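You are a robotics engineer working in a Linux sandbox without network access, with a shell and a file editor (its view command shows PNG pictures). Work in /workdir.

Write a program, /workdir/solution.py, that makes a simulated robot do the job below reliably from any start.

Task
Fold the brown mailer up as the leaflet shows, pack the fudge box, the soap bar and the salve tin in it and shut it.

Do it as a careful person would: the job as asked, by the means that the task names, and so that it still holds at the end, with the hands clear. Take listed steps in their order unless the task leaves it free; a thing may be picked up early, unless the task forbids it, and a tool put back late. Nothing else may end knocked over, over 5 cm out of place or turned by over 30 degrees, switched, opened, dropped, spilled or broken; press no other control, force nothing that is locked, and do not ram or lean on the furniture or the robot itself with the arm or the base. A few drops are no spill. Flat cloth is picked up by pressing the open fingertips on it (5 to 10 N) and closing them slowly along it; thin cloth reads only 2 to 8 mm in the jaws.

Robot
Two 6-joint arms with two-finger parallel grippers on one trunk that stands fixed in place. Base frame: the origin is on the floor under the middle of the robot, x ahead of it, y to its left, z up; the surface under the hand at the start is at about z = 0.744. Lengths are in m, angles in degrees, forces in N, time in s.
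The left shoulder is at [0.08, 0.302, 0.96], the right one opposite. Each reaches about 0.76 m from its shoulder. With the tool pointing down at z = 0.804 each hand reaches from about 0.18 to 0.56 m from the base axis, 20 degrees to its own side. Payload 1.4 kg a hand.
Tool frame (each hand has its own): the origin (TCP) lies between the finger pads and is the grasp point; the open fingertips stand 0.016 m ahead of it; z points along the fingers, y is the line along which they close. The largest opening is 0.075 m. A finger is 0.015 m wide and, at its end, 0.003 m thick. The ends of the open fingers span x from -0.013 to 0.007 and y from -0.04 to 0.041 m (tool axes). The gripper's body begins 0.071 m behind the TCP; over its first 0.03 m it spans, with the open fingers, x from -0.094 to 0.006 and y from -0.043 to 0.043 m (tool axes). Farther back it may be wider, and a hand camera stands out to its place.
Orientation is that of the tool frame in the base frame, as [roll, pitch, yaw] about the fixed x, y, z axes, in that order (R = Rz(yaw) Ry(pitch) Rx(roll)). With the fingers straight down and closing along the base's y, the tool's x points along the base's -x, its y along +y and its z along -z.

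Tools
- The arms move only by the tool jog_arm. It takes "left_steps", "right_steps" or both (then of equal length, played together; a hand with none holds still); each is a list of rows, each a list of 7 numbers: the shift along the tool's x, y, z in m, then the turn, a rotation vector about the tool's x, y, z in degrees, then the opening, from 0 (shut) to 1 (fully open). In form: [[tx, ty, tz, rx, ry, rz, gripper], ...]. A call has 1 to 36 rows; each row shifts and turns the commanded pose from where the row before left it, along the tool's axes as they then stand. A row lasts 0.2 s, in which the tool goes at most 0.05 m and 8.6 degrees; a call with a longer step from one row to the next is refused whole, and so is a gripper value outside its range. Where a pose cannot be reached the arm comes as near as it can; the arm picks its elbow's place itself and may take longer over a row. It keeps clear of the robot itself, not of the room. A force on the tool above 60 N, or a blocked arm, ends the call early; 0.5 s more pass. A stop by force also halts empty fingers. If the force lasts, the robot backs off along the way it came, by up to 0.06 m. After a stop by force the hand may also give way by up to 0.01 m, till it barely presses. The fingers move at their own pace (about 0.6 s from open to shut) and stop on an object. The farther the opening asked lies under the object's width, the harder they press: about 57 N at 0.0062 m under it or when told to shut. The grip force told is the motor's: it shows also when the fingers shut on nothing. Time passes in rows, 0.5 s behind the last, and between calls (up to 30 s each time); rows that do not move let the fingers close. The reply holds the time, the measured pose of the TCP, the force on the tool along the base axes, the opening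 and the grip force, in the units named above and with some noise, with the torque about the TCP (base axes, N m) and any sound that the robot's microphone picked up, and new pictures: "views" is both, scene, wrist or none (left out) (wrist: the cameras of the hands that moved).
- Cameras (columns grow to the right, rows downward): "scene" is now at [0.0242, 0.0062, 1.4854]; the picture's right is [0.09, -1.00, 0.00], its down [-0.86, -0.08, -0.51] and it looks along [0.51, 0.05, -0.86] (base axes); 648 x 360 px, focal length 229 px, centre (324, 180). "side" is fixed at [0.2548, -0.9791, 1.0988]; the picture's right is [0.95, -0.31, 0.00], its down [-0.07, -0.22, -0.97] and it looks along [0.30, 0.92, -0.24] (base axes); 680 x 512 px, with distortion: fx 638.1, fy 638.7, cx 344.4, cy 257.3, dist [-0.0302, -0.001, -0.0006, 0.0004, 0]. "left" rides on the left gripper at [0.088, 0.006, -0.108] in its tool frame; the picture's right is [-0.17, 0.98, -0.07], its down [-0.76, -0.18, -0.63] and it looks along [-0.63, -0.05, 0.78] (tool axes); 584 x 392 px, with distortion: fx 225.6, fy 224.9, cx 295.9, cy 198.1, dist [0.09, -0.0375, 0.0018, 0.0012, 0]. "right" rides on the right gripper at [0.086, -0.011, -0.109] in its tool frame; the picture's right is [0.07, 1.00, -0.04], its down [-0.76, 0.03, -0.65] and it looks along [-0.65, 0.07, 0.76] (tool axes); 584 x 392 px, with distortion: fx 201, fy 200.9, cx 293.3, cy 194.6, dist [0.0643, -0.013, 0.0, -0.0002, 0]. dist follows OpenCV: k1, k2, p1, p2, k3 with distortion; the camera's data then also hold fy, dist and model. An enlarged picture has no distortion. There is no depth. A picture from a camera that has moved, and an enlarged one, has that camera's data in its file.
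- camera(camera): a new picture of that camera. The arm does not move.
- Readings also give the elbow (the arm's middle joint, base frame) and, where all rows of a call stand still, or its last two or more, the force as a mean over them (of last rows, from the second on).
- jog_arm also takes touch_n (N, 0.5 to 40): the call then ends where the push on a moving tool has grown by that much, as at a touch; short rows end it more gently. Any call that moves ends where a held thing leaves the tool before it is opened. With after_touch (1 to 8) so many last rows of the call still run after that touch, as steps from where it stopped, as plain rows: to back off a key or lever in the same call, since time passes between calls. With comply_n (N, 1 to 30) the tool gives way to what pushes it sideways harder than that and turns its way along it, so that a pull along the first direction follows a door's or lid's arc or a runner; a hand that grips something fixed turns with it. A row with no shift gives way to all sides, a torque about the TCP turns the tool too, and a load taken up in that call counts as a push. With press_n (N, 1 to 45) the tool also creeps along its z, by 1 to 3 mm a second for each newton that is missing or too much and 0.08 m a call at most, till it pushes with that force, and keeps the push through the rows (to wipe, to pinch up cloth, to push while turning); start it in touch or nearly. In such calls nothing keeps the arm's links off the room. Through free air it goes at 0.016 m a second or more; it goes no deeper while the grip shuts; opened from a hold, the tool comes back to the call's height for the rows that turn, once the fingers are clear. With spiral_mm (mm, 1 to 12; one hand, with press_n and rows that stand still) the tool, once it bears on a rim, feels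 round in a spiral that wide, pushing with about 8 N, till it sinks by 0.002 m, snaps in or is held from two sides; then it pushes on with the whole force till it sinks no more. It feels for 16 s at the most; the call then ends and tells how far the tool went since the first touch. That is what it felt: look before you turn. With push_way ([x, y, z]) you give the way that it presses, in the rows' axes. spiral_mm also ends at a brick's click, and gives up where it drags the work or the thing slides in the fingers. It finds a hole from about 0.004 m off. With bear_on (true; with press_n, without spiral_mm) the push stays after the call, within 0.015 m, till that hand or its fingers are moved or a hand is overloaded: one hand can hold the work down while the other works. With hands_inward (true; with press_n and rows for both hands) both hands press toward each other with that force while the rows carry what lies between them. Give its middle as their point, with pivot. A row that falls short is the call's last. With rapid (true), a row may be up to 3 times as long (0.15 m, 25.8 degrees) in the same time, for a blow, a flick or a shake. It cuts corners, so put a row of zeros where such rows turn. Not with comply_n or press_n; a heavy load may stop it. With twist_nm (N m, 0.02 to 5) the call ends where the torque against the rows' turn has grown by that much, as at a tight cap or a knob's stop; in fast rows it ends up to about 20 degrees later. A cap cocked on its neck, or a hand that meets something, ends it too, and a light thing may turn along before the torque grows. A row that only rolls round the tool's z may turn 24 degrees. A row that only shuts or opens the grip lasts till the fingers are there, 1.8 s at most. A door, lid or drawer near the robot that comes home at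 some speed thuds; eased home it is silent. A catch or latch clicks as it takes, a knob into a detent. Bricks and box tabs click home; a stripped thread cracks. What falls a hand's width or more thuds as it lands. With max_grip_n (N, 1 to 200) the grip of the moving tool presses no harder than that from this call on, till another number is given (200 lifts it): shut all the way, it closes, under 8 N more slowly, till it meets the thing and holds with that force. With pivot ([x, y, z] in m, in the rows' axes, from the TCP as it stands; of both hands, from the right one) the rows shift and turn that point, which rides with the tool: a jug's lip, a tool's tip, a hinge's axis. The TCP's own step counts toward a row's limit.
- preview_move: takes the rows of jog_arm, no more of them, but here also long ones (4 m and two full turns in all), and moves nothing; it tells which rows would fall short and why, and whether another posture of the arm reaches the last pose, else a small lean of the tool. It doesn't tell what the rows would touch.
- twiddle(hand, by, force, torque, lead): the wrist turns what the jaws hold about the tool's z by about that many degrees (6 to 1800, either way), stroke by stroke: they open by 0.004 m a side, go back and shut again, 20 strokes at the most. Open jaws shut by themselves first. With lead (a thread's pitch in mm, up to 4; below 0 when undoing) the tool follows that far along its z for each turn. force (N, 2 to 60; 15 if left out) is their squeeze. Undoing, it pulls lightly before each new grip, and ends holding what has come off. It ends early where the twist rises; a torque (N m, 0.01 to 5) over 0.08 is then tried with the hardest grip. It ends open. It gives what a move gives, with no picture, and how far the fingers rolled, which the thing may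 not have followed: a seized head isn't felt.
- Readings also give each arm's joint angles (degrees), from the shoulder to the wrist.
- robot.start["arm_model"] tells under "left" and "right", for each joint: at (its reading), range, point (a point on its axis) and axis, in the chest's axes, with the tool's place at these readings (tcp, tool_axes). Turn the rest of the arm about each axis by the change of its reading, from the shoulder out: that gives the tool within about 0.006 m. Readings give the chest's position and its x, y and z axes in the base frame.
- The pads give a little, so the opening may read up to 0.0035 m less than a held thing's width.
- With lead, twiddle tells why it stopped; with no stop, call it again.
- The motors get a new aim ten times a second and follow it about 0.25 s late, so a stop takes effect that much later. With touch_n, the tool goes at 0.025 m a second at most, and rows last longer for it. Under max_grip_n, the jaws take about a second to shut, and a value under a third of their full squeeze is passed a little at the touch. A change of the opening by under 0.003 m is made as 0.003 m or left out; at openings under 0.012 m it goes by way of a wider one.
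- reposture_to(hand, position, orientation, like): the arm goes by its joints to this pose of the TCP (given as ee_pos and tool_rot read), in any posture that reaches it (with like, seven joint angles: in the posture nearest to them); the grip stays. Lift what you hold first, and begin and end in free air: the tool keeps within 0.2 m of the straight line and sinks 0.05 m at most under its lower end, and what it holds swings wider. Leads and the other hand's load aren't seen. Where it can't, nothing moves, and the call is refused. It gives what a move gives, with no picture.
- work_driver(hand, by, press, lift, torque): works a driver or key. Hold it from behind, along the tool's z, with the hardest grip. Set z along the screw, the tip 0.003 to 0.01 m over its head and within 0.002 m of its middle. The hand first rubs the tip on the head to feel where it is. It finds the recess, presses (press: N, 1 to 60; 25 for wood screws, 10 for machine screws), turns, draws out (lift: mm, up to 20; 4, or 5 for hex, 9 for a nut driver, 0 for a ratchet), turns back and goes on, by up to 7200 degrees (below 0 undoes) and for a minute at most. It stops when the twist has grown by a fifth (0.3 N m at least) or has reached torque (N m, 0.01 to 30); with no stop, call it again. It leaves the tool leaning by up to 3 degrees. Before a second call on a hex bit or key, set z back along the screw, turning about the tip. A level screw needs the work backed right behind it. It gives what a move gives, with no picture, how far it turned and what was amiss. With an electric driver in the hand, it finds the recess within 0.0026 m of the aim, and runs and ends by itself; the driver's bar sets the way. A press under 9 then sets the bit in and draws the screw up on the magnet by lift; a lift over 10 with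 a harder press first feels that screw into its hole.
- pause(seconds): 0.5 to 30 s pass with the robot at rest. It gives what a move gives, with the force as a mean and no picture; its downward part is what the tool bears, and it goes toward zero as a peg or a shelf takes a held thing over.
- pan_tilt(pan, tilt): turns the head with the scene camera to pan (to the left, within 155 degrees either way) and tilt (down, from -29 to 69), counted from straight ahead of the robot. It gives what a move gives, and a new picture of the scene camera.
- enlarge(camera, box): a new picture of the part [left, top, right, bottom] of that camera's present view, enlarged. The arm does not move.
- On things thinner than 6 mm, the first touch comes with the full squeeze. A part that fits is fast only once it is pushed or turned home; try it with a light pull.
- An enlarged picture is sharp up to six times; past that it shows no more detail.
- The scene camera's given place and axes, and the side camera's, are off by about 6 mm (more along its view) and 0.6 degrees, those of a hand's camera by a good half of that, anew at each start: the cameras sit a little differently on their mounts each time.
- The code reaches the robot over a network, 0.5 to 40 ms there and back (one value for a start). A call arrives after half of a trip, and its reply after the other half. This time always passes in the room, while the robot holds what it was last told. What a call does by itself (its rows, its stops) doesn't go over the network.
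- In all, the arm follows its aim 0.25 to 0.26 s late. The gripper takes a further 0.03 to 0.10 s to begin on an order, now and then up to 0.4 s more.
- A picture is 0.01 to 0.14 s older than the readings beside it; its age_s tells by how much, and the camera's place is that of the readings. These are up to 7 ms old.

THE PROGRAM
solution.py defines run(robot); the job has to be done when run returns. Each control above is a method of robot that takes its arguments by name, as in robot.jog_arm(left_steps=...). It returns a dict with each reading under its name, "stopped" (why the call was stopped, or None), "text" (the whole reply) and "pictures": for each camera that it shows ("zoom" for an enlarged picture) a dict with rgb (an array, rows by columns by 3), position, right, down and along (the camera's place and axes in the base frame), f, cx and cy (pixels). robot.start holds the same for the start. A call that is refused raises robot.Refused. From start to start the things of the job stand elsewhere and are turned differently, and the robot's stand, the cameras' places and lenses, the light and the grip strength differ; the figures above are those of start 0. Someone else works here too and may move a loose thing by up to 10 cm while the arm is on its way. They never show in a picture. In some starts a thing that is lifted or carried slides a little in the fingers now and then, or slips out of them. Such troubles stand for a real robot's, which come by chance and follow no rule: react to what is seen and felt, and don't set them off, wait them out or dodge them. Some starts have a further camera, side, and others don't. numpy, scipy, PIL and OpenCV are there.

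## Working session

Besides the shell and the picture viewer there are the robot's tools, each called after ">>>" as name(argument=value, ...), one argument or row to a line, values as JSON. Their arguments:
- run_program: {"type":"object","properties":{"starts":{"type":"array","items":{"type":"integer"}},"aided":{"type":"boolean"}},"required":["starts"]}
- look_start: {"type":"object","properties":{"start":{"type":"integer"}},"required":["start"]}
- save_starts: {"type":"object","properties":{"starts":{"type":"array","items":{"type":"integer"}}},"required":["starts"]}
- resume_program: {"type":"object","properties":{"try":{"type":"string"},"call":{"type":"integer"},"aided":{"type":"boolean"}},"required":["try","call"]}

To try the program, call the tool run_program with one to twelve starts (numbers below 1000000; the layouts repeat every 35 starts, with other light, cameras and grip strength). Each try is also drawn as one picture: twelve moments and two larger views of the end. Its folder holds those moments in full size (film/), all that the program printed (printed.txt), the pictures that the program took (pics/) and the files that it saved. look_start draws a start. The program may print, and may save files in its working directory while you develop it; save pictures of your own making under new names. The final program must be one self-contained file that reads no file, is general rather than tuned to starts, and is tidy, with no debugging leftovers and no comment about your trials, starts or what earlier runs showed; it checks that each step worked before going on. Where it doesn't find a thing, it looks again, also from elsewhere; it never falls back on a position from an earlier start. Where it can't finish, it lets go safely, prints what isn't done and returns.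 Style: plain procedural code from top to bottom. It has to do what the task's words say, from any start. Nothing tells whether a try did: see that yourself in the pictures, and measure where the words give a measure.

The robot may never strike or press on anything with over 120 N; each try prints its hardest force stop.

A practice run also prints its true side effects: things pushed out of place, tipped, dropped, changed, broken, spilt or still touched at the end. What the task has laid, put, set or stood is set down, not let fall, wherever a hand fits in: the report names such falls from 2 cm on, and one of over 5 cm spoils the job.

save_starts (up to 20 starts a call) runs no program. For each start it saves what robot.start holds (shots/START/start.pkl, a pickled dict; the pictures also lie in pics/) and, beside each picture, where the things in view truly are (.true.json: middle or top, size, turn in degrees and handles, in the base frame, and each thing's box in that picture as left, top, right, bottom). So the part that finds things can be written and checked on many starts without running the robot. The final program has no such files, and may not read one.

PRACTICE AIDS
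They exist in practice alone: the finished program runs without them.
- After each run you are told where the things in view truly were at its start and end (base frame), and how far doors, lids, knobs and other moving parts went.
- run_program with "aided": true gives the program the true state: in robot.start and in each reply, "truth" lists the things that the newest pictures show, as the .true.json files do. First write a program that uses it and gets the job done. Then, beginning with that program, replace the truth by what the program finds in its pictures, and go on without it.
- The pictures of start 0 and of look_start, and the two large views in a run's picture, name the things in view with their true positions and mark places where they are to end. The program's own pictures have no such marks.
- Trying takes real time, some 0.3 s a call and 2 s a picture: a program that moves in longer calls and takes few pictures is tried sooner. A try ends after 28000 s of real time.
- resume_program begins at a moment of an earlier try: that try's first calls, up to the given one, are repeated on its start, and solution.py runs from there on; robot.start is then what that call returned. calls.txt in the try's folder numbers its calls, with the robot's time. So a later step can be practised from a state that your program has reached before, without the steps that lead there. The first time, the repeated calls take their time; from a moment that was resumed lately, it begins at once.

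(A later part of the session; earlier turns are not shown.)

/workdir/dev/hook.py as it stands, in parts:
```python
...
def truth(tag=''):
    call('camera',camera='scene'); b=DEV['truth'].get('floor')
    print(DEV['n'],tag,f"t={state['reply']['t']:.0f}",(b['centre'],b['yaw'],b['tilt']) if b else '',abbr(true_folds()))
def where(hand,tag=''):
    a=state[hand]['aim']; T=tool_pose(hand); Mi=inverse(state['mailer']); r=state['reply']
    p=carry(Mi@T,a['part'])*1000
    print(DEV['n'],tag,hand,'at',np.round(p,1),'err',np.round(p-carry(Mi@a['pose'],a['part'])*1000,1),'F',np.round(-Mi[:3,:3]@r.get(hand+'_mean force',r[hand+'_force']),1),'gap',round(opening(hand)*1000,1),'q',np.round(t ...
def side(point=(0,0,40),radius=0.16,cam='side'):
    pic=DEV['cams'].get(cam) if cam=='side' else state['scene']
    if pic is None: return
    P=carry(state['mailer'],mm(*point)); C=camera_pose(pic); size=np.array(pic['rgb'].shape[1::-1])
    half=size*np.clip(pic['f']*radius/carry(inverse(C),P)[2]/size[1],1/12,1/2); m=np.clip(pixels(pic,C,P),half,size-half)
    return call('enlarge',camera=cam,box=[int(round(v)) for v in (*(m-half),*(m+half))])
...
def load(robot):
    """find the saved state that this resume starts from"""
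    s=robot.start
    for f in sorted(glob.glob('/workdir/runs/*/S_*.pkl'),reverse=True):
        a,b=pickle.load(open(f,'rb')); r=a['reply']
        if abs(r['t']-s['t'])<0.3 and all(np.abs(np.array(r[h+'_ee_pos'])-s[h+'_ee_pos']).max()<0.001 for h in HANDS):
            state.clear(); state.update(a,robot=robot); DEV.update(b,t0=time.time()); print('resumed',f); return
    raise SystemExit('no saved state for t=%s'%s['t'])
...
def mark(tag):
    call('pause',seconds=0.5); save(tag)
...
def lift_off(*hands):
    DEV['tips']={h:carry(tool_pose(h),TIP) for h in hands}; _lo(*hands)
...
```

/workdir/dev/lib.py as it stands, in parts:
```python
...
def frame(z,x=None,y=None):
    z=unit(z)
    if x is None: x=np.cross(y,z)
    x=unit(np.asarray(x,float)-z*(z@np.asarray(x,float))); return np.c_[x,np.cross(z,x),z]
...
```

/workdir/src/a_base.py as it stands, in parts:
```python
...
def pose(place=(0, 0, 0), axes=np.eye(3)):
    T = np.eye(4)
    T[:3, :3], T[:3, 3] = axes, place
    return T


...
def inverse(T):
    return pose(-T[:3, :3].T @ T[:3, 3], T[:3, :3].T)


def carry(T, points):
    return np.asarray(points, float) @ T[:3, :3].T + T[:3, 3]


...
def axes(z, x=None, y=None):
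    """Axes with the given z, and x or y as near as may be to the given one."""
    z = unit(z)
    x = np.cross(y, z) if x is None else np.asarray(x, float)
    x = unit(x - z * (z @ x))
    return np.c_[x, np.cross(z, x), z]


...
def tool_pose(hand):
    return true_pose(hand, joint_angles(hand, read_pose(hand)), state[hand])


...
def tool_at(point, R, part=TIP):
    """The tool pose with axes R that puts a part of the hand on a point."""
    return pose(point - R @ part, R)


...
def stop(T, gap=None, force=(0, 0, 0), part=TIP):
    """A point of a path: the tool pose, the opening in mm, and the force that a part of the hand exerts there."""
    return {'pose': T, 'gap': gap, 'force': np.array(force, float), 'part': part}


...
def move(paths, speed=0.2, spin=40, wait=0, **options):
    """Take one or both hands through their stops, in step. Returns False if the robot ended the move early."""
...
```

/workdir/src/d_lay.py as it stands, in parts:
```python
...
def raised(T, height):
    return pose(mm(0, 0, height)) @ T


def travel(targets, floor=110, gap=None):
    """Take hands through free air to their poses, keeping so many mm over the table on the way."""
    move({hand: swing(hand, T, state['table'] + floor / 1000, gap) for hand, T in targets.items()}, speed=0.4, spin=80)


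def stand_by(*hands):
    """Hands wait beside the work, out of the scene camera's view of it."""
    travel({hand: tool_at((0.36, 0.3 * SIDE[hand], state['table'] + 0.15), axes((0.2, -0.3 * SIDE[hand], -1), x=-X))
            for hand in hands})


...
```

>>> run_program(
  starts=[8,5],
  aided=true,
)

```text
start 8: the program ran to its end; ended at 104 s after 69 calls; force stops 0; side effects: none; picture: runs/023_start8/film.png
truly, at the start (base frame, m): brown mailer middle [0.368, 0.042, 0.74], turned 1.0 degrees; fudge box middle [0.269, 0.498, 0.75], turned 164.0 degrees; brown mailer inside top [0.368, 0.046, 0.742], turned 1.0 degrees; soap bar middle [0.511, 0.309, 0.749], turned 45.0 degrees; salve tin middle [0.492, -0.259, 0.748], turned 139.0 degrees; brown mailer left front ear middle [0.248, -0.05, 0.74], turned to -0.0 degrees (shut 90.0, open 0.0); brown mailer left outer wall middle [0.237, 0.04, 0.74], turned to -0.0 degrees (shut 90.0, open 0.0); brown mailer front wall middle [0.369, -0.049, 0.74], turned to 0.0 degrees (shut 90.0, open 0.0); brown mailer left wall top middle [0.201, 0.039, 0.74], turned to -0.0 degrees (shut 90.0, open 0.0); brown mailer left inner wall middle [0.166, 0.038, 0.74], turned to -0.0 degrees (shut 90.0, open 0.0); brown mailer left back ear middle [0.245, 0.13, 0.74], turned to 0.0 degrees (shut 90.0, open 0.0); brown mailer lid middle [0.364, 0.223, 0.74], turned to -0.0 degrees (shut 90.0, open 0.0); brown mailer back wall middle [0.366, 0.134, 0.74], turned to -0.0 degrees (shut 90.0, open 0.0); brown mailer left lid wing middle [0.253, 0.222, 0.74], turned to 0.0 degrees (shut 90.0, open 0.0); brown mailer tuck flap middle [0.363, 0.31, 0.74], turned to -0.0 degrees (shut 90.0, open 0.0);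 brown mailer right front ear middle [0.491, -0.046, 0.74], turned to -0.0 degrees (shut 90.0, open 0.0)
truly, at the end (base frame, m): brown mailer middle [0.38, -0.034, 0.74], turned -32.0 degrees; fudge box middle [0.269, 0.498, 0.75], turned 164.0 degrees; brown mailer inside top [0.382, -0.03, 0.742], turned -32.0 degrees; soap bar middle [0.525, 0.309, 0.749], turned 51.0 degrees; salve tin middle [0.492, -0.259, 0.748], turned 139.0 degrees; brown mailer left lid wing middle [0.38, 0.179, 0.74], turned to 0.1 degrees (shut 90.0, open 0.0); brown mailer right front ear middle [0.436, -0.174, 0.74], turned to 0.1 degrees (shut 90.0, open 0.0); brown mailer left back ear middle [0.324, 0.106, 0.74], turned to 0.1 degrees (shut 90.0, open 0.0); brown mailer tuck flap middle [0.52, 0.194, 0.74], turned to -0.0 degrees (shut 90.0, open 0.0); brown mailer front wall middle [0.332, -0.112, 0.74], turned to -0.0 degrees (shut 90.0, open 0.0); brown mailer lid middle [0.475, 0.121, 0.74], turned to 0.0 degrees (shut 90.0, open 0.0); brown mailer right outer wall middle [0.492, -0.102, 0.74], turned to 0.0 degrees (shut 90.0, open 0.0); brown mailer right wall top middle [0.522, -0.121, 0.74], turned to -0.0 degrees (shut 90.0, open 0.0); brown mailer back wall middle [0.428, 0.044, 0.74], turned to -0.0 degrees (shut 90.0, open 0.0); brown mailer right inner wall middle [0.552, -0.139, 0.74], turned to 0.0 degrees (shut 90.0, open 0.0); brown mailer left inner wall middle [0.208, 0.072, 0.74], turned to 0.0 degrees (shut 90.0, open 0.0)
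truly, parts that move: brown mailer left front ear turns from 90 (shut) to 0 (open) degrees: -0 at the start, -0 to -0 on the way, 0 at the end; brown mailer left outer wall turns from 90 (shut) to 0 (open) degrees: -0 at the start, -0 to -0 on the way, 0 at the end; brown mailer front wall turns from 90 (shut) to 0 (open) degrees: 0 at the start, 0 to 0 on the way, -0 at the end; brown mailer left wall top turns from 90 (shut) to 0 (open) degrees: -0 at the start, -0 to -0 on the way, 0 at the end; brown mailer left inner wall turns from 90 (shut) to 0 (open) degrees: -0 at the start, -0 to -0 on the way, 0 at the end; brown mailer left back ear turns from 90 (shut) to 0 (open) degrees: 0 at the start, 0 to 0.1 on the way, 0.1 at the end; brown mailer lid turns from 90 (shut) to 0 (open) degrees: -0 at the start, -0 to -0 on the way, 0 at the end; brown mailer back wall turns from 90 (shut) to 0 (open) degrees: -0 at the start, -0 to -0 on the way, -0 at the end
20 blank [370.  52.] 1.0 | left 12 rms [0.5 0.9 0.5]
35 blank [370.  53.] 1.0 | right 12 rms [1.2 0.9 0.5]
SAVED cal at call 36 t=70 real=68
38 blank [370.  52.] 1.0 | slip [24, 31]
48 blank [386. -12.] -20.0 | slip [6, 12]
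58 blank [384. -24.] -28.8 | slip [5, 10]
68 blank [382. -23.] -31.6 | SAVED square at call 69 t=104 real=128

start 5: the program crashed; ended at 178 s after 136 calls; force stops 0; side effects: none; picture: runs/023_start5/film.png
truly, at the start (base frame, m): brown mailer middle [0.406, -0.059, 0.741], turned 144.0 degrees; fudge box middle [0.447, 0.377, 0.75], turned 34.0 degrees; brown mailer inside top [0.404, -0.062, 0.743], turned 144.0 degrees; soap bar middle [0.28, 0.287, 0.75], turned 15.0 degrees; salve tin middle [0.315, -0.46, 0.749], turned 4.0 degrees; brown mailer right front ear middle [0.36, 0.085, 0.741], turned to -0.0 degrees (shut 90.0, open 0.0); brown mailer right wall top middle [0.271, 0.038, 0.741], turned to 0.0 degrees (shut 90.0, open 0.0); brown mailer right inner wall middle [0.242, 0.059, 0.741], turned to 0.0 degrees (shut 90.0, open 0.0); brown mailer right outer wall middle [0.3, 0.017, 0.741], turned to -0.0 degrees (shut 90.0, open 0.0); brown mailer back wall middle [0.353, -0.133, 0.741], turned to -0.0 degrees (shut 90.0, open 0.0); brown mailer right back ear middle [0.255, -0.061, 0.741], turned to 0.0 degrees (shut 90.0, open 0.0); brown mailer lid middle [0.3, -0.206, 0.741], turned to -0.0 degrees (shut 90.0, open 0.0); brown mailer right lid wing middle [0.21, -0.142, 0.741], turned to 0.0 degrees (shut 90.0, open 0.0); brown mailer front wall middle [0.459, 0.015, 0.741], turned to 0.0 degrees (shut 90.0, open 0.0); brown mailer left back ear middle [0.452, -0.203, 0.741], turned to 0.0 degrees (shut 90.0, open 0.0); brown mailer tuck flap middle [0.25, -0.276, 0.741], turned to -0.0 degrees (shut 90.0, open 0.0)
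truly, at the end (base frame, m): brown mailer middle [0.411, -0.017, 0.741], turned 68.0 degrees; fudge box middle [0.447, 0.377, 0.75], turned 34.0 degrees; brown mailer inside top [0.408, -0.016, 0.743], turned 68.0 degrees; soap bar middle [0.28, 0.287, 0.75], turned 15.0 degrees; salve tin middle [0.315, -0.46, 0.749], turned 4.0 degrees; brown mailer left inner wall middle [0.335, -0.205, 0.742], turned to -0.0 degrees (shut 90.0, open 0.0); brown mailer left wall top middle [0.348, -0.172, 0.741], turned to 0.0 degrees (shut 90.0, open 0.0); brown mailer right lid wing middle [0.285, 0.154, 0.742], turned to 0.3 degrees (shut 90.0, open 0.0); brown mailer left front ear middle [0.449, -0.164, 0.742], turned to 0.1 degrees (shut 90.0, open 0.0); brown mailer left outer wall middle [0.362, -0.139, 0.741], turned to 0.1 degrees (shut 90.0, open 0.0); brown mailer right back ear middle [0.373, 0.129, 0.741], turned to 0.0 degrees (shut 90.0, open 0.0); brown mailer right inner wall middle [0.487, 0.17, 0.742], turned to 0.1 degrees (shut 90.0, open 0.0); brown mailer right wall top middle [0.474, 0.137, 0.741], turned to 0.2 degrees (shut 90.0, open 0.0); leaflet middle [0.596, -0.443, 0.873], turned -115.0 degrees; brown mailer right outer wall middle [0.461, 0.104, 0.741], turned to -0.0 degrees (shut 90.0, open 0.0); brown mailer left back ear middle [0.282, -0.096, 0.741], turned to 0.1 degrees (shut 90.0, open 0.0)
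truly, parts that move: brown mailer right front ear turns from 90 (shut) to 0 (open) degrees: -0 at the start, -0 to 0.2 on the way, 0 at the end; brown mailer right wall top turns from 90 (shut) to 0 (open) degrees: 0 at the start, 0 to 0.2 on the way, 0.2 at the end; brown mailer right inner wall turns from 90 (shut) to 0 (open) degrees: 0 at the start, 0 to 0.1 on the way, 0.1 at the end; brown mailer right outer wall turns from 90 (shut) to 0 (open) degrees: -0 at the start, -0 to -0 on the way, -0 at the end; brown mailer back wall turns from 90 (shut) to 0 (open) degrees: -0 at the start, -0 to -0 on the way, -0 at the end; brown mailer right back ear turns from 90 (shut) to 0 (open) degrees: 0 at the start, 0 to 0.1 on the way, 0 at the end; brown mailer lid turns from 90 (shut) to 0 (open) degrees: -0 at the start, -0 to -0 on the way, 0 at the end; brown mailer right lid wing turns from 90 (shut) to 0 (open) degrees: 0 at the start, 0 to 0.3 on the way, 0.3 at the end
20 blank [395. -62.] 144.3 | left 12 rms [0.7 1.1 0.8]
35 blank [395. -62.] 144.3 | right 12 rms [0.5 0.9 0.4]
SAVED cal at call 36 t=71 real=68
38 blank [395. -62.] 144.3 | slip [130, 117]
48 blank [399. -52.] 138.7 | slip [118, 109]
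58 blank [403. -44.] 132.9 | slip [114, 109]
68 blank [407. -37.] 126.8 | slip [104, 102]
78 blank [410. -31.] 121.0 | slip [92, 99]
88 blank [412. -28.] 116.4 | slip [97, 98]
98 blank [415. -26.] 111.5 | slip [89, 90]
108 blank [418. -24.] 106.5 | slip [65, 30]
118 blank [397. -16.] 84.9 | slip [123, 71]
128 blank [396. -18.] 73.1 | slip [115, 77]
Traceback (most recent call last):
  File "solution.py", line 6, in run
    lay_square()
    ~~~~~~~~~~^^
  File "/workdir/src/d_lay.py", line 81, in lay_square
    require(False, 'the flat mailer cannot be laid square')
    ~~~~~~~^^^^^^^^^^^^^^^^^^^^^^^^^^^^^^^^^^^^^^^^^^^^^^^^
  File "/workdir/src/a_base.py", line 93, in require
    raise RuntimeError(trouble)
RuntimeError: the flat mailer cannot be laid square
```

```bash
cd /workdir
cat > src/e_walls.py <<'EOF'


# ---------------------------------------------------------------- folding

CREASE = 1.15   # the moment that folds a crease, N m for each metre of it


def way(x, y, z):
    """A direction in the mailer's frame, as one in the room."""
    return state['mailer'][:3, :3] @ (x, y, z)


def crease_frame(name, along):
    """A frame on a crease of the floor: x points along the flat flap, away from the floor, and z up."""
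    panel = PANELS[name]
    return state['mailer'] @ pose(panel['crease'] + np.abs(panel['axis']) * along / 1000, axes(Z, y=-panel['axis']))


def polar(radius, angle, behind=0.0):
    """In a crease's frame, the point so far out on a flap that is folded by the angle, and so far behind it."""
    return np.array([radius * cos(angle) + behind * sin(angle), 0, radius * sin(angle) - behind * cos(angle)])


def press_on(hand, T, newtons, gap=0, floor=110):
    """Hold the mailer down with the fingertips."""
    travel({hand: raised(T, floor)}, floor=floor, gap=gap)
    move({hand: [stop(raised(T, 10)), stop(raised(T, 3)), stop(T), stop(T, force=-newtons * Z)]})


def lift_flap(hand, frame, length, moment, push, R):
    """Stops that stand a flat flap up: a fingertip is pushed against its cut edge and takes it along by friction."""
    def touch(place, force=(0, 0, 0)):
        return stop(tool_at(carry(frame, mm(*place)), R), 0, frame[:3, :3] @ force)

    need = 1000 * moment / length
    path = [touch((length + 12, 0, 25)), touch((length + 12, 0, 5)), touch((length + 11, 0, -2), (0, 0, -2)),
            touch((length + 3, 0, -2), (-push / 2, 0, -2)), touch((length + 2, 0, -2), (-push, 0, -2)),
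            touch((length + 2, 0, -2), (-push, 0, 0))]
    for angle in np.r_[0, 2, 4, 7, np.arange(10, 91, 5)]:
        up = need * np.interp(angle, (0, 30, 60), (1, 0.4, 0))
        inward = need + (push - need) * np.interp(angle, (10, 50), (1, 0))
        lower = np.interp(angle, (45, 90), (0, 15))
        path.append(touch(polar(length, angle, 1.5) + (2, 0, -lower), (-inward, 0, up)))
    return path


def push_flap(frame, radius, moment, angle, R):
    """The stop at which the fingertips, behind a flap, hold it folded by the angle."""
    return stop(tool_at(carry(frame, mm(*polar(radius, angle, 3.5))), R), 0,
                frame[:3, :3] @ polar(0, angle, -1000 * moment / radius))


def pushed_angle(hand, frame):
    x, _, z = carry(inverse(frame) @ tool_pose(hand), TIP)
    return np.degrees(np.arctan2(z, x) + 0.0035 / np.hypot(x, z))
EOF
cat > solution.py <<'EOF'
exec(open('/workdir/dev/hook.py').read())
def run(robot):
    load(robot)
    press_on('left',tool_at(on(0,30,3),axes(way(0,-1,-1),x=way(-1,0,0))),22,floor=50)
    h='right'; F=crease_frame('front wall',25); lean=lambda t:axes(way(0,sin(t),-cos(t)),x=way(-1,0,0))
    path=lift_flap(h,F,64.6,0.22,8,lean(9))
    travel({h:raised(path[0]['pose'],30)},floor=50,gap=0)
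    for a,b in ((0,6),(6,11),(11,17),(17,27)):
        move({h:path[a:b]}); where(h); truth(f'{pushed_angle(h,F):.0f}'); side((0,-50,40))
    move({h:[push_flap(F,50,0.22,a,lean(9+(a-90)/5)) for a in range(95,146,5)]}); where(h); truth(f'{pushed_angle(h,F):.0f}'); side((0,-50,40))
    move({h:[push_flap(F,50,0.22,a,lean(9+(a-90)/5)) for a in (150,)]},wait=1); where(h); truth(f'{pushed_angle(h,F):.0f}'); side((0,-50,40))
    move({h:[push_flap(F,50,0,a,lean(20)) for a in range(145,59,-10)]}); lift_off('left','right'); stand_by('left','right'); truth('rest'); side((0,0,30),0.2,'scene')
    mark('front')
EOF
```

```text
(no output)
```

>>> resume_program(
  try="023_start8",
  call=69,
  aided=true,
)

```text
start 8: the program ran to its end; ended at 129 s after 27 calls; force stops 0; side effects: none; picture: runs/024_start8/film.png
truly, at the start (base frame, m): brown mailer middle [0.368, 0.042, 0.74], turned 1.0 degrees; fudge box middle [0.269, 0.498, 0.75], turned 164.0 degrees; brown mailer inside top [0.368, 0.046, 0.742], turned 1.0 degrees; soap bar middle [0.511, 0.309, 0.749], turned 45.0 degrees; salve tin middle [0.492, -0.259, 0.748], turned 139.0 degrees; brown mailer left front ear middle [0.248, -0.05, 0.74], turned to -0.0 degrees (shut 90.0, open 0.0); brown mailer left outer wall middle [0.237, 0.04, 0.74], turned to -0.0 degrees (shut 90.0, open 0.0); brown mailer front wall middle [0.369, -0.049, 0.74], turned to 0.0 degrees (shut 90.0, open 0.0); brown mailer left wall top middle [0.201, 0.039, 0.74], turned to -0.0 degrees (shut 90.0, open 0.0); brown mailer left inner wall middle [0.166, 0.038, 0.74], turned to -0.0 degrees (shut 90.0, open 0.0); brown mailer left back ear middle [0.245, 0.13, 0.74], turned to 0.0 degrees (shut 90.0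, open 0.0); brown mailer lid middle [0.364, 0.223, 0.74], turned to -0.0 degrees (shut 90.0, open 0.0); brown mailer back wall middle [0.366, 0.134, 0.74], turned to -0.0 degrees (shut 90.0, open 0.0); brown mailer left lid wing middle [0.253, 0.222, 0.74], turned to 0.0 degrees (shut 90.0, open 0.0); brown mailer tuck flap middle [0.363, 0.31, 0.74], turned to -0.0 degrees (shut 90.0, open 0.0); brown mailer right front ear middle [0.491, -0.046, 0.74], turned to -0.0 degrees (shut 90.0, open 0.0)
truly, at the end (base frame, m): brown mailer middle [0.384, -0.029, 0.74], turned -31.0 degrees; fudge box middle [0.269, 0.498, 0.75], turned 164.0 degrees; brown mailer inside top [0.386, -0.026, 0.742], turned -31.0 degrees; soap bar middle [0.525, 0.309, 0.749], turned 51.0 degrees; salve tin middle [0.492, -0.259, 0.748], turned 139.0 degrees; brown mailer left lid wing middle [0.382, 0.184, 0.74], turned to 0.1 degrees (shut 90.0, open 0.0); brown mailer right front ear middle [0.441, -0.169, 0.74], turned to 0.1 degrees (shut 90.0, open 0.0); brown mailer left back ear middle [0.326, 0.11, 0.74], turned to 0.1 degrees (shut 90.0, open 0.0); brown mailer tuck flap middle [0.521, 0.2, 0.74], turned to 0.0 degrees (shut 90.0, open 0.0); brown mailer front wall middle [0.337, -0.108, 0.74], turned to -0.0 degrees (shut 90.0, open 0.0); brown mailer lid middle [0.477, 0.126, 0.74], turned to -0.0 degrees (shut 90.0, open 0.0); brown mailer right outer wall middle [0.496, -0.097, 0.74], turned to 0.2 degrees (shut 90.0, open 0.0); brown mailer back wall middle [0.431, 0.049, 0.74], turned to 0.0 degrees (shut 90.0, open 0.0); brown mailer right wall top middle [0.527, -0.115, 0.741], turned to 0.0 degrees (shut 90.0, open 0.0); brown mailer left inner wall middle [0.21, 0.075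, 0.741], turned to 0.0 degrees (shut 90.0, open 0.0); brown mailer left wall top middle [0.241, 0.056, 0.74], turned to 0.0 degrees (shut 90.0, open 0.0)
truly, parts that move: brown mailer left front ear turns from 90 (shut) to 0 (open) degrees: -0 at the start, -0 to -0 on the way, 0 at the end; brown mailer left outer wall turns from 90 (shut) to 0 (open) degrees: -0 at the start, -0 to 0.1 on the way, 0.1 at the end; brown mailer front wall turns from 90 (shut) to 0 (open) degrees: 0 at the start, 0 to 0 on the way, -0 at the end; brown mailer left wall top turns from 90 (shut) to 0 (open) degrees: -0 at the start, -0 to -0 on the way, 0 at the end; brown mailer left inner wall turns from 90 (shut) to 0 (open) degrees: -0 at the start, -0 to -0 on the way, 0 at the end; brown mailer left back ear turns from 90 (shut) to 0 (open) degrees: 0 at the start, 0 to 0.1 on the way, 0.1 at the end; brown mailer lid turns from 90 (shut) to 0 (open) degrees: -0 at the start, -0 to -0 on the way, -0 at the end; brown mailer back wall turns from 90 (shut) to 0 (open) degrees: -0 at the start, -0 to -0 on the way, 0 at the end
resumed /workdir/runs/023_start8/S_square.pkl
73  right at [ 45.3 -68.6  21. ] err [20.3 57.  21.5] F [-0.9  0.7  0.1] gap 0.0 q [ 22.  27. 126.   9.  81.  54.]
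74 73 t=111 ([0.384, -0.029, 0.74], -31.0, 0) 
76  right at [ 45.2 -58.1  42.4] err [20.2 66.8 31.2] F [ 0.  -1.4  0.5] gap 0.0 q [ 22.  24. 126.   9.  78.  55.]
77 96 t=112 ([0.384, -0.029, 0.74], -31.0, 0) 
79  right at [ 35.5 -73.9  57.6] err [10.5 37.6 15.8] F [2.1 2.8 0.4] gap 0.0 q [ 23.  21. 122.  22.  81.  55.]
80 79 t=114 ([0.384, -0.029, 0.74], -31.0, 0) 
82  right at [ 31.2 -36.4  60. ] err [ 6.2 26.1  8.9] F [ 2.8  4.3 -0.3] gap 0.0 q [ 28.  28. 111.  28.  83.  59.]
83 114 t=117 ([0.384, -0.029, 0.74], -31.0, 0) 
85  right at [ 25.6 -15.4  29.4] err [ 0.6  4.6 -3.7] F [-0.6  0.4  0. ] gap 0.0 q [ 28.  32. 115.  15.  80.  61.]
86 151 t=120 ([0.384, -0.029, 0.74], -31.0, 0) 
88  right at [ 24.7 -17.   22.2] err [-0.3  0.5 -7.3] F [-0.6 -0.9 -0.3] gap 0.0 q [ 28.  33. 117.  13.  80.  61.]
89 158 t=121 ([0.384, -0.029, 0.74], -31.0, 0) 
94 rest t=128 ([0.384, -0.029, 0.74], -31.0, 0) 
SAVED front at call 96 t=129 real=42
```

```bash
cd /workdir && ls -la . src dev
```

```text
.:
total 40
drwxr-xr-x  8 agent agent 4096 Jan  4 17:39 .
drwxr-xr-x 22 root  root  4096 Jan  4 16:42 ..
drwxr-xr-x  3 agent agent 4096 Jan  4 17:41 dev
drwxr-xr-x  2 agent agent 4096 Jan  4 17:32 pics
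drwxr-xr-x 35 agent agent 4096 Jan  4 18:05 runs
drwxr-xr-x 37 agent agent 4096 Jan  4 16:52 shots
-rw-r--r--  1 agent agent  975 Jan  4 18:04 solution.py
drwxr-xr-x  2 agent agent 4096 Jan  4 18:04 src
drwxr-xr-x  3 agent agent 4096 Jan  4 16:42 start0

dev:
total 6020
drwxr-xr-x 3 agent agent    4096 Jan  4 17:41 .
drwxr-xr-x 8 agent agent    4096 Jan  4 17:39 ..
drwxr-xr-x 2 agent agent    4096 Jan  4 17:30 __pycache__
-rw-r--r-- 1 agent agent     845 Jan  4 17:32 cal1.py
-rw-r--r-- 1 agent agent    2211 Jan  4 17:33 cal2.py
-rw-r--r-- 1 agent agent    2159 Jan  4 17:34 cal3.py
-rw-r--r-- 1 agent agent    1645 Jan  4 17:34 cal4.py
-rw-r--r-- 1 agent agent    1199 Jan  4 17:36 cal5.py
-rw-r--r-- 1 agent agent     810 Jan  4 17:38 cal6.py
-rw-r--r-- 1 agent agent    1492 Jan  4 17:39 cal7.py
-rw-r--r-- 1 agent agent    1094 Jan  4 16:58 geo.py
-rw-r--r-- 1 agent agent    3639 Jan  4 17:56 hook.py
-rw-r--r-- 1 agent agent     959 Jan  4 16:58 kin0.py
-rw-r--r-- 1 agent agent    7232 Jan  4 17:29 lib.py
-rw-r--r-- 1 agent agent    3324 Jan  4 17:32 model.py
-rw-r--r-- 1 agent agent     697 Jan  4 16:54 mont.py
-rw-r--r-- 1 agent agent 6075128 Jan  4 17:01 rect.npy
-rw-r--r-- 1 agent agent     671 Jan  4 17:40 t1.py
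-rw-r--r-- 1 agent agent    1115 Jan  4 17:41 t2.py
-rw-r--r-- 1 agent agent     206 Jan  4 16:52 tr.py
-rwxr-xr-x 1 agent agent     254 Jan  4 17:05 v.sh

src:
total 44
drwxr-xr-x 2 agent agent  4096 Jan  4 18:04 .
drwxr-xr-x 8 agent agent  4096 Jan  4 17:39 ..
-rw-r--r-- 1 agent agent 10753 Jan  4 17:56 a_base.py
-rw-r--r-- 1 agent agent 14329 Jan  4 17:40 b_model.py
-rw-r--r-- 1 agent agent  3862 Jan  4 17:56 d_lay.py
-rw-r--r-- 1 agent agent  2490 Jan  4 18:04 e_walls.py
```

```bash
cd /workdir && cat src/a_base.py
```

```text
"""Fold the brown mailer, pack the fudge box, the soap bar and the salve tin in it, and shut it.

Poses are 4 x 4 matrices in metres. Places on the mailer are given in millimetres in its own frame: the origin
lies on the table under the middle of its floor, y points to the lid and z up.
"""
import cv2
import numpy as np
from scipy.optimize import least_squares
from scipy.spatial.transform import Rotation

X, Y, Z = np.eye(3)
HANDS = ('left', 'right')
SIDE = {'left': 1.0, 'right': -1.0}
OTHER = {'left': 'right', 'right': 'left'}
state = {}


# ---------------------------------------------------------------- geometry

def mm(*values):
    return np.array(values, float) / 1000


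def unit(v):
    v = np.asarray(v, float)
    return v / np.linalg.norm(v, axis=-1, keepdims=True)


def sin(degrees):
    return np.sin(np.radians(degrees))


def cos(degrees):
    return np.cos(np.radians(degrees))


def wrap(degrees):
    return (degrees + 180) % 360 - 180


def heading(v):
    return np.degrees(np.arctan2(v[1], v[0]))


def turn(axis, degrees):
    return cv2.Rodrigues(unit(axis) * np.radians(degrees))[0]


def pose(place=(0, 0, 0), axes=np.eye(3)):
    T = np.eye(4)
    T[:3, :3], T[:3, 3] = axes, place
    return T


def nudge(v):
    """The pose made of a shift and a rotation vector."""
    return pose(v[:3], cv2.Rodrigues(np.array(v[3:], float))[0])


def inverse(T):
    return pose(-T[:3, :3].T @ T[:3, 3], T[:3, :3].T)


def carry(T, points):
    return np.asarray(points, float) @ T[:3, :3].T + T[:3, 3]


def about(point, axis, degrees):
    R = turn(axis, degrees)
    return pose(point - R @ point, R)


def axes(z, x=None, y=None):
    """Axes with the given z, and x or y as near as may be to the given one."""
    z = unit(z)
    x = np.cross(y, z) if x is None else np.asarray(x, float)
    x = unit(x - z * (z @ x))
    return np.c_[x, np.cross(z, x), z]


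def offset(A, B):
    """The shift and the rotation vector that lead from pose A to pose B."""
    return B[:3, 3] - A[:3, 3], Rotation.from_matrix(B[:3, :3] @ A[:3, :3].T).as_rotvec()


def between(A, B, share):
    shift, spin = offset(A, B)
    return pose(A[:3, 3] + share * shift, cv2.Rodrigues(share * spin)[0] @ A[:3, :3])


def require(condition, trouble):
    if not condition:
        raise RuntimeError(trouble)


# ---------------------------------------------------------------- the arms

LOWEST = np.array([-148, -88, 20, -88, 2, -118.0])
HIGHEST = np.array([173, 118, 175, 88, 178, 118.0])
STIFFNESS = np.array([80, 80, 80, 10, 10, 10.0])    # of the joints' servos, N m / rad
FLEX = 0.08                                         # what the links give, as a share of what the servos give
STICTION = np.array([0.2, 0.4, 0.3, 0.27, 0.23, 0.24])
TIP = mm(-3, 0, 16)
HAND_CORNERS = mm(*[(x, s * y, z) for s in (-1, 1) for x, y, z in (
    (-10, 40, 16), (4, 40, 16), (-100, 45, -46), (-94, 48, -87), (6, 48, -57), (108, 25, -115), (80, 25, -92))])


def links(hand, q):
    """The frames of the six joints and of the tool."""
    s = SIDE[hand]
    T, frames = np.eye(4), []
    for place, axis, angle in (((0.06, 0.3 * s, 0.96), Z, -s * q[0]), ((0.02, 0, 0), Y, q[1]),
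                               ((0, 0, 0.264), Y, q[2] - 90), ((0.245, 0, 0.06), Y, q[3] - 90),
                               ((0, 0, -0.074), X, s * (q[4] - 90)), ((0, 0, 0), Z, s * q[5]),
                               ((-0.044, 0, -0.1663), Y, 180)):
        T = T @ pose(place, turn(axis, angle))
        frames.append(T)
    return frames


def joint_angles(hand, T):
    """The joint angles of an ideal arm for a tool pose; a pose that is too far gives a straight elbow."""
    s = SIDE[hand]
    x, z = T[:3, 0], T[:3, 2]
    wrist = T[:3, 3] - 0.1663 * z - 0.044 * x - (0.06, 0.3 * s, 0.96)
    out = unit(wrist * (1, 1, 0))
    across = np.cross(Z, out)
    link = unit(z - across * (across @ z))
    end = wrist - 0.074 * link - 0.02 * out
    upper, fore = 0.264, np.hypot(0.245, 0.06)
    bend = np.arccos(np.clip((end @ end - upper ** 2 - fore ** 2) / (2 * upper * fore), -1, 1))
    shoulder = np.arctan2(end @ out, end[2]) - np.arctan2(fore * np.sin(bend), upper + fore * np.cos(bend))
    elbow = bend + np.arctan2(0.06, 0.245)
    pitch = np.arctan2(link @ out, link[2]) - shoulder - elbow
    unrolled = np.cross(across, link)
    roll = -s * np.arctan2(np.cross(unrolled, x) @ z, unrolled @ x)
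    return wrap(np.degrees([-s * np.arctan2(out[1], out[0]), shoulder, elbow, pitch,
                            np.pi / 2 + s * np.arcsin(across @ z), roll]))


def torques(hand, frames, point, force):
    """The joint torques that a force at a point on the hand makes."""
    s = SIDE[hand]
    spindles = [F[:3, :3] @ a for F, a in zip(frames, (-s * Z, Y, Y, Y, s * X, s * Z))]
    levers = [point - F[:3, 3] for F in frames[:6]]
    return (np.cross(levers, force) * spindles).sum(1)


def sag(hand, q):
    frames = links(hand, q)
    return FLEX * np.degrees(torques(hand, frames, carry(frames[5], mm(0, 0, -25)), -14 * Z) / STIFFNESS)


def true_pose(hand, q, arm):
    """Where the tool is when the joints read q, given the arm's calibration."""
    return arm['base'] @ links(hand, q + arm['zeros'] + sag(hand, q))[-1]


def true_angles(hand, T):
    return joint_angles(hand, inverse(state[hand]['base']) @ T)


def leeway(hand, T):
    """The room that a tool pose leaves: degrees to the nearest joint limit, or mm to the robot's own stand."""
    q = true_angles(hand, T) - state[hand]['zeros']
    frames = links(hand, q)
    balls = np.r_[carry(frames[-1], mm((0, 0, 0), (88, 0, -108), (-44, 0, -75), (-44, 0, -166))), [frames[3][:3, 3]]]
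    clear = 1000 * np.linalg.norm(np.maximum(balls[:, ::2] - (0.145, 0.825), 0), axis=1) - (35, 42, 62, 62, 35)
    return min((q - LOWEST).min(), (HIGHEST - q).min(), clear.min())


def read_pose(hand):
    reply = state['reply']
    return pose(reply[hand + '_ee_pos'], Rotation.from_euler('xyz', reply[hand + '_tool_rot'], True).as_matrix())


def tool_pose(hand):
    return true_pose(hand, joint_angles(hand, read_pose(hand)), state[hand])


def opening(hand):
    return state['reply'][hand + '_opening']


def tool_at(point, R, part=TIP):
    """The tool pose with axes R that puts a part of the hand on a point."""
    return pose(point - R @ part, R)


# ---------------------------------------------------------------- moving

def call(name, **arguments):
    reply = getattr(state['robot'], name)(**arguments)
    if 'left_ee_pos' in reply:
        state['reply'] = reply
    return reply


def stop(T, gap=None, force=(0, 0, 0), part=TIP):
    """A point of a path: the tool pose, the opening in mm, and the force that a part of the hand exerts there."""
    return {'pose': T, 'gap': gap, 'force': np.array(force, float), 'part': part}


def next_row(hand, aim):
    """The jog row to an aim. It leads the soft joints by what their friction and the wanted force take."""
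    arm = state[hand]
    q = true_angles(hand, aim['pose'])
    arm['lead'] = np.clip(arm['lead'] + 2 * (q - true_angles(hand, arm['aim']['pose'])), -STICTION, STICTION)
    frames = links(hand, q)
    load = torques(hand, frames, carry(frames[-1], aim['part']), aim['force'])
    q = q - arm['zeros'] - sag(hand, q) + arm['lead'] + (1 + FLEX) * np.degrees(load / STIFFNESS)
    order = links(hand, np.clip(q, LOWEST + 0.5, HIGHEST - 0.5))[-1]
    shift, spin = offset(np.eye(4), inverse(arm['order']) @ order)
    arm['order'], arm['aim'] = order, aim
    return [float(v) for v in (*shift, *np.degrees(spin), np.clip(aim['gap'] / 75, 0, 1))]


def move(paths, speed=0.2, spin=40, wait=0, **options):
    """Take one or both hands through their stops, in step. Returns False if the robot ended the move early."""
    aims = {hand: [state[hand]['aim']] for hand in paths}
    for i in range(max(len(path) for path in paths.values())):
        legs = {hand: (aims[hand][-1], path[min(i, len(path) - 1)]) for hand, path in paths.items()}
        seconds = 0.2
        for a, b in legs.values():
            far, wide = np.linalg.norm(offset(a['pose'], b['pose']), axis=1)
            seconds = max(seconds, far / speed, np.degrees(wide) / spin, np.linalg.norm(b['force'] - a['force']) / 30)
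        count = int(np.ceil(seconds / 0.2 - 0.05))
        for hand, (a, b) in legs.items():
            gap = a['gap'] if b['gap'] is None else b['gap']
            for u in np.arange(1, count + 1) / count:
                aims[hand].append(stop(between(a['pose'], b['pose'], u), a['gap'] + u * (gap - a['gap']),
                                       a['force'] + u * (b['force'] - a['force']),
                                       b['part'] if b['force'].any() else a['part']))
    aims = {hand: path[1:] + path[-1:] * round(wait / 0.2) for hand, path in aims.items()}
    for i in range(0, len(aims[next(iter(aims))]), 36):
        rows = {hand + '_steps': [next_row(hand, aim) for aim in path[i:i + 36]] for hand, path in aims.items()}
        steps = np.concatenate(list(rows.values()))
        rapid = np.linalg.norm(steps[:, :3], axis=1).max() > 0.049 or np.linalg.norm(steps[:, 3:6], axis=1).max() > 8.5
        reply = call('jog_arm', **rows, **options, **({'rapid': True} if rapid else {}))
        if reply['stopped'] or 'out of reach' in reply['text']:
            for hand in paths:
                state[hand].update(order=read_pose(hand), aim=stop(tool_pose(hand), 1000 * opening(hand)))
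            return False
    return True


def swing(hand, T, floor, gap=None, start=None):
    """Stops along the joints' direct way to a pose, raised where the hand would come below a height."""
    start = state[hand]['aim']['pose'] if start is None else start
    a, b = true_angles(hand, start), true_angles(hand, T)
    path = []
    for u in np.linspace(0, 1, 2 + int(np.abs(b - a).max() / 14))[1:-1]:
        P = state[hand]['base'] @ links(hand, a + u * (b - a))[-1]
        path.append(stop(pose(Z * max(0, floor - carry(P, HAND_CORNERS)[:, 2].min())) @ P, gap))
    return path + [stop(T, gap)]


def park():
    """Both arms swing out of the scene camera's view."""
    move({hand: swing(hand, state[hand]['base'] @ links(hand, [-65, 5, 85, 75, 90, 0])[-1], 0.9, 75)
          for hand in HANDS}, speed=0.5, spin=100)


def take_over(robot):
    state.clear()
    state.update(robot=robot, reply=robot.start)
    for hand in HANDS:
        T = read_pose(hand)
        state[hand] = {'base': np.eye(4), 'zeros': np.zeros(6), 'mount': np.eye(4), 'lead': np.zeros(6),
                       'order': T, 'aim': stop(T, 1000 * opening(hand))}
        call('reposture_to', hand=hand, position=state['reply'][hand + '_ee_pos'],
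             orientation=state['reply'][hand + '_tool_rot'], like=state['reply'][hand + '_joint angles'])
```

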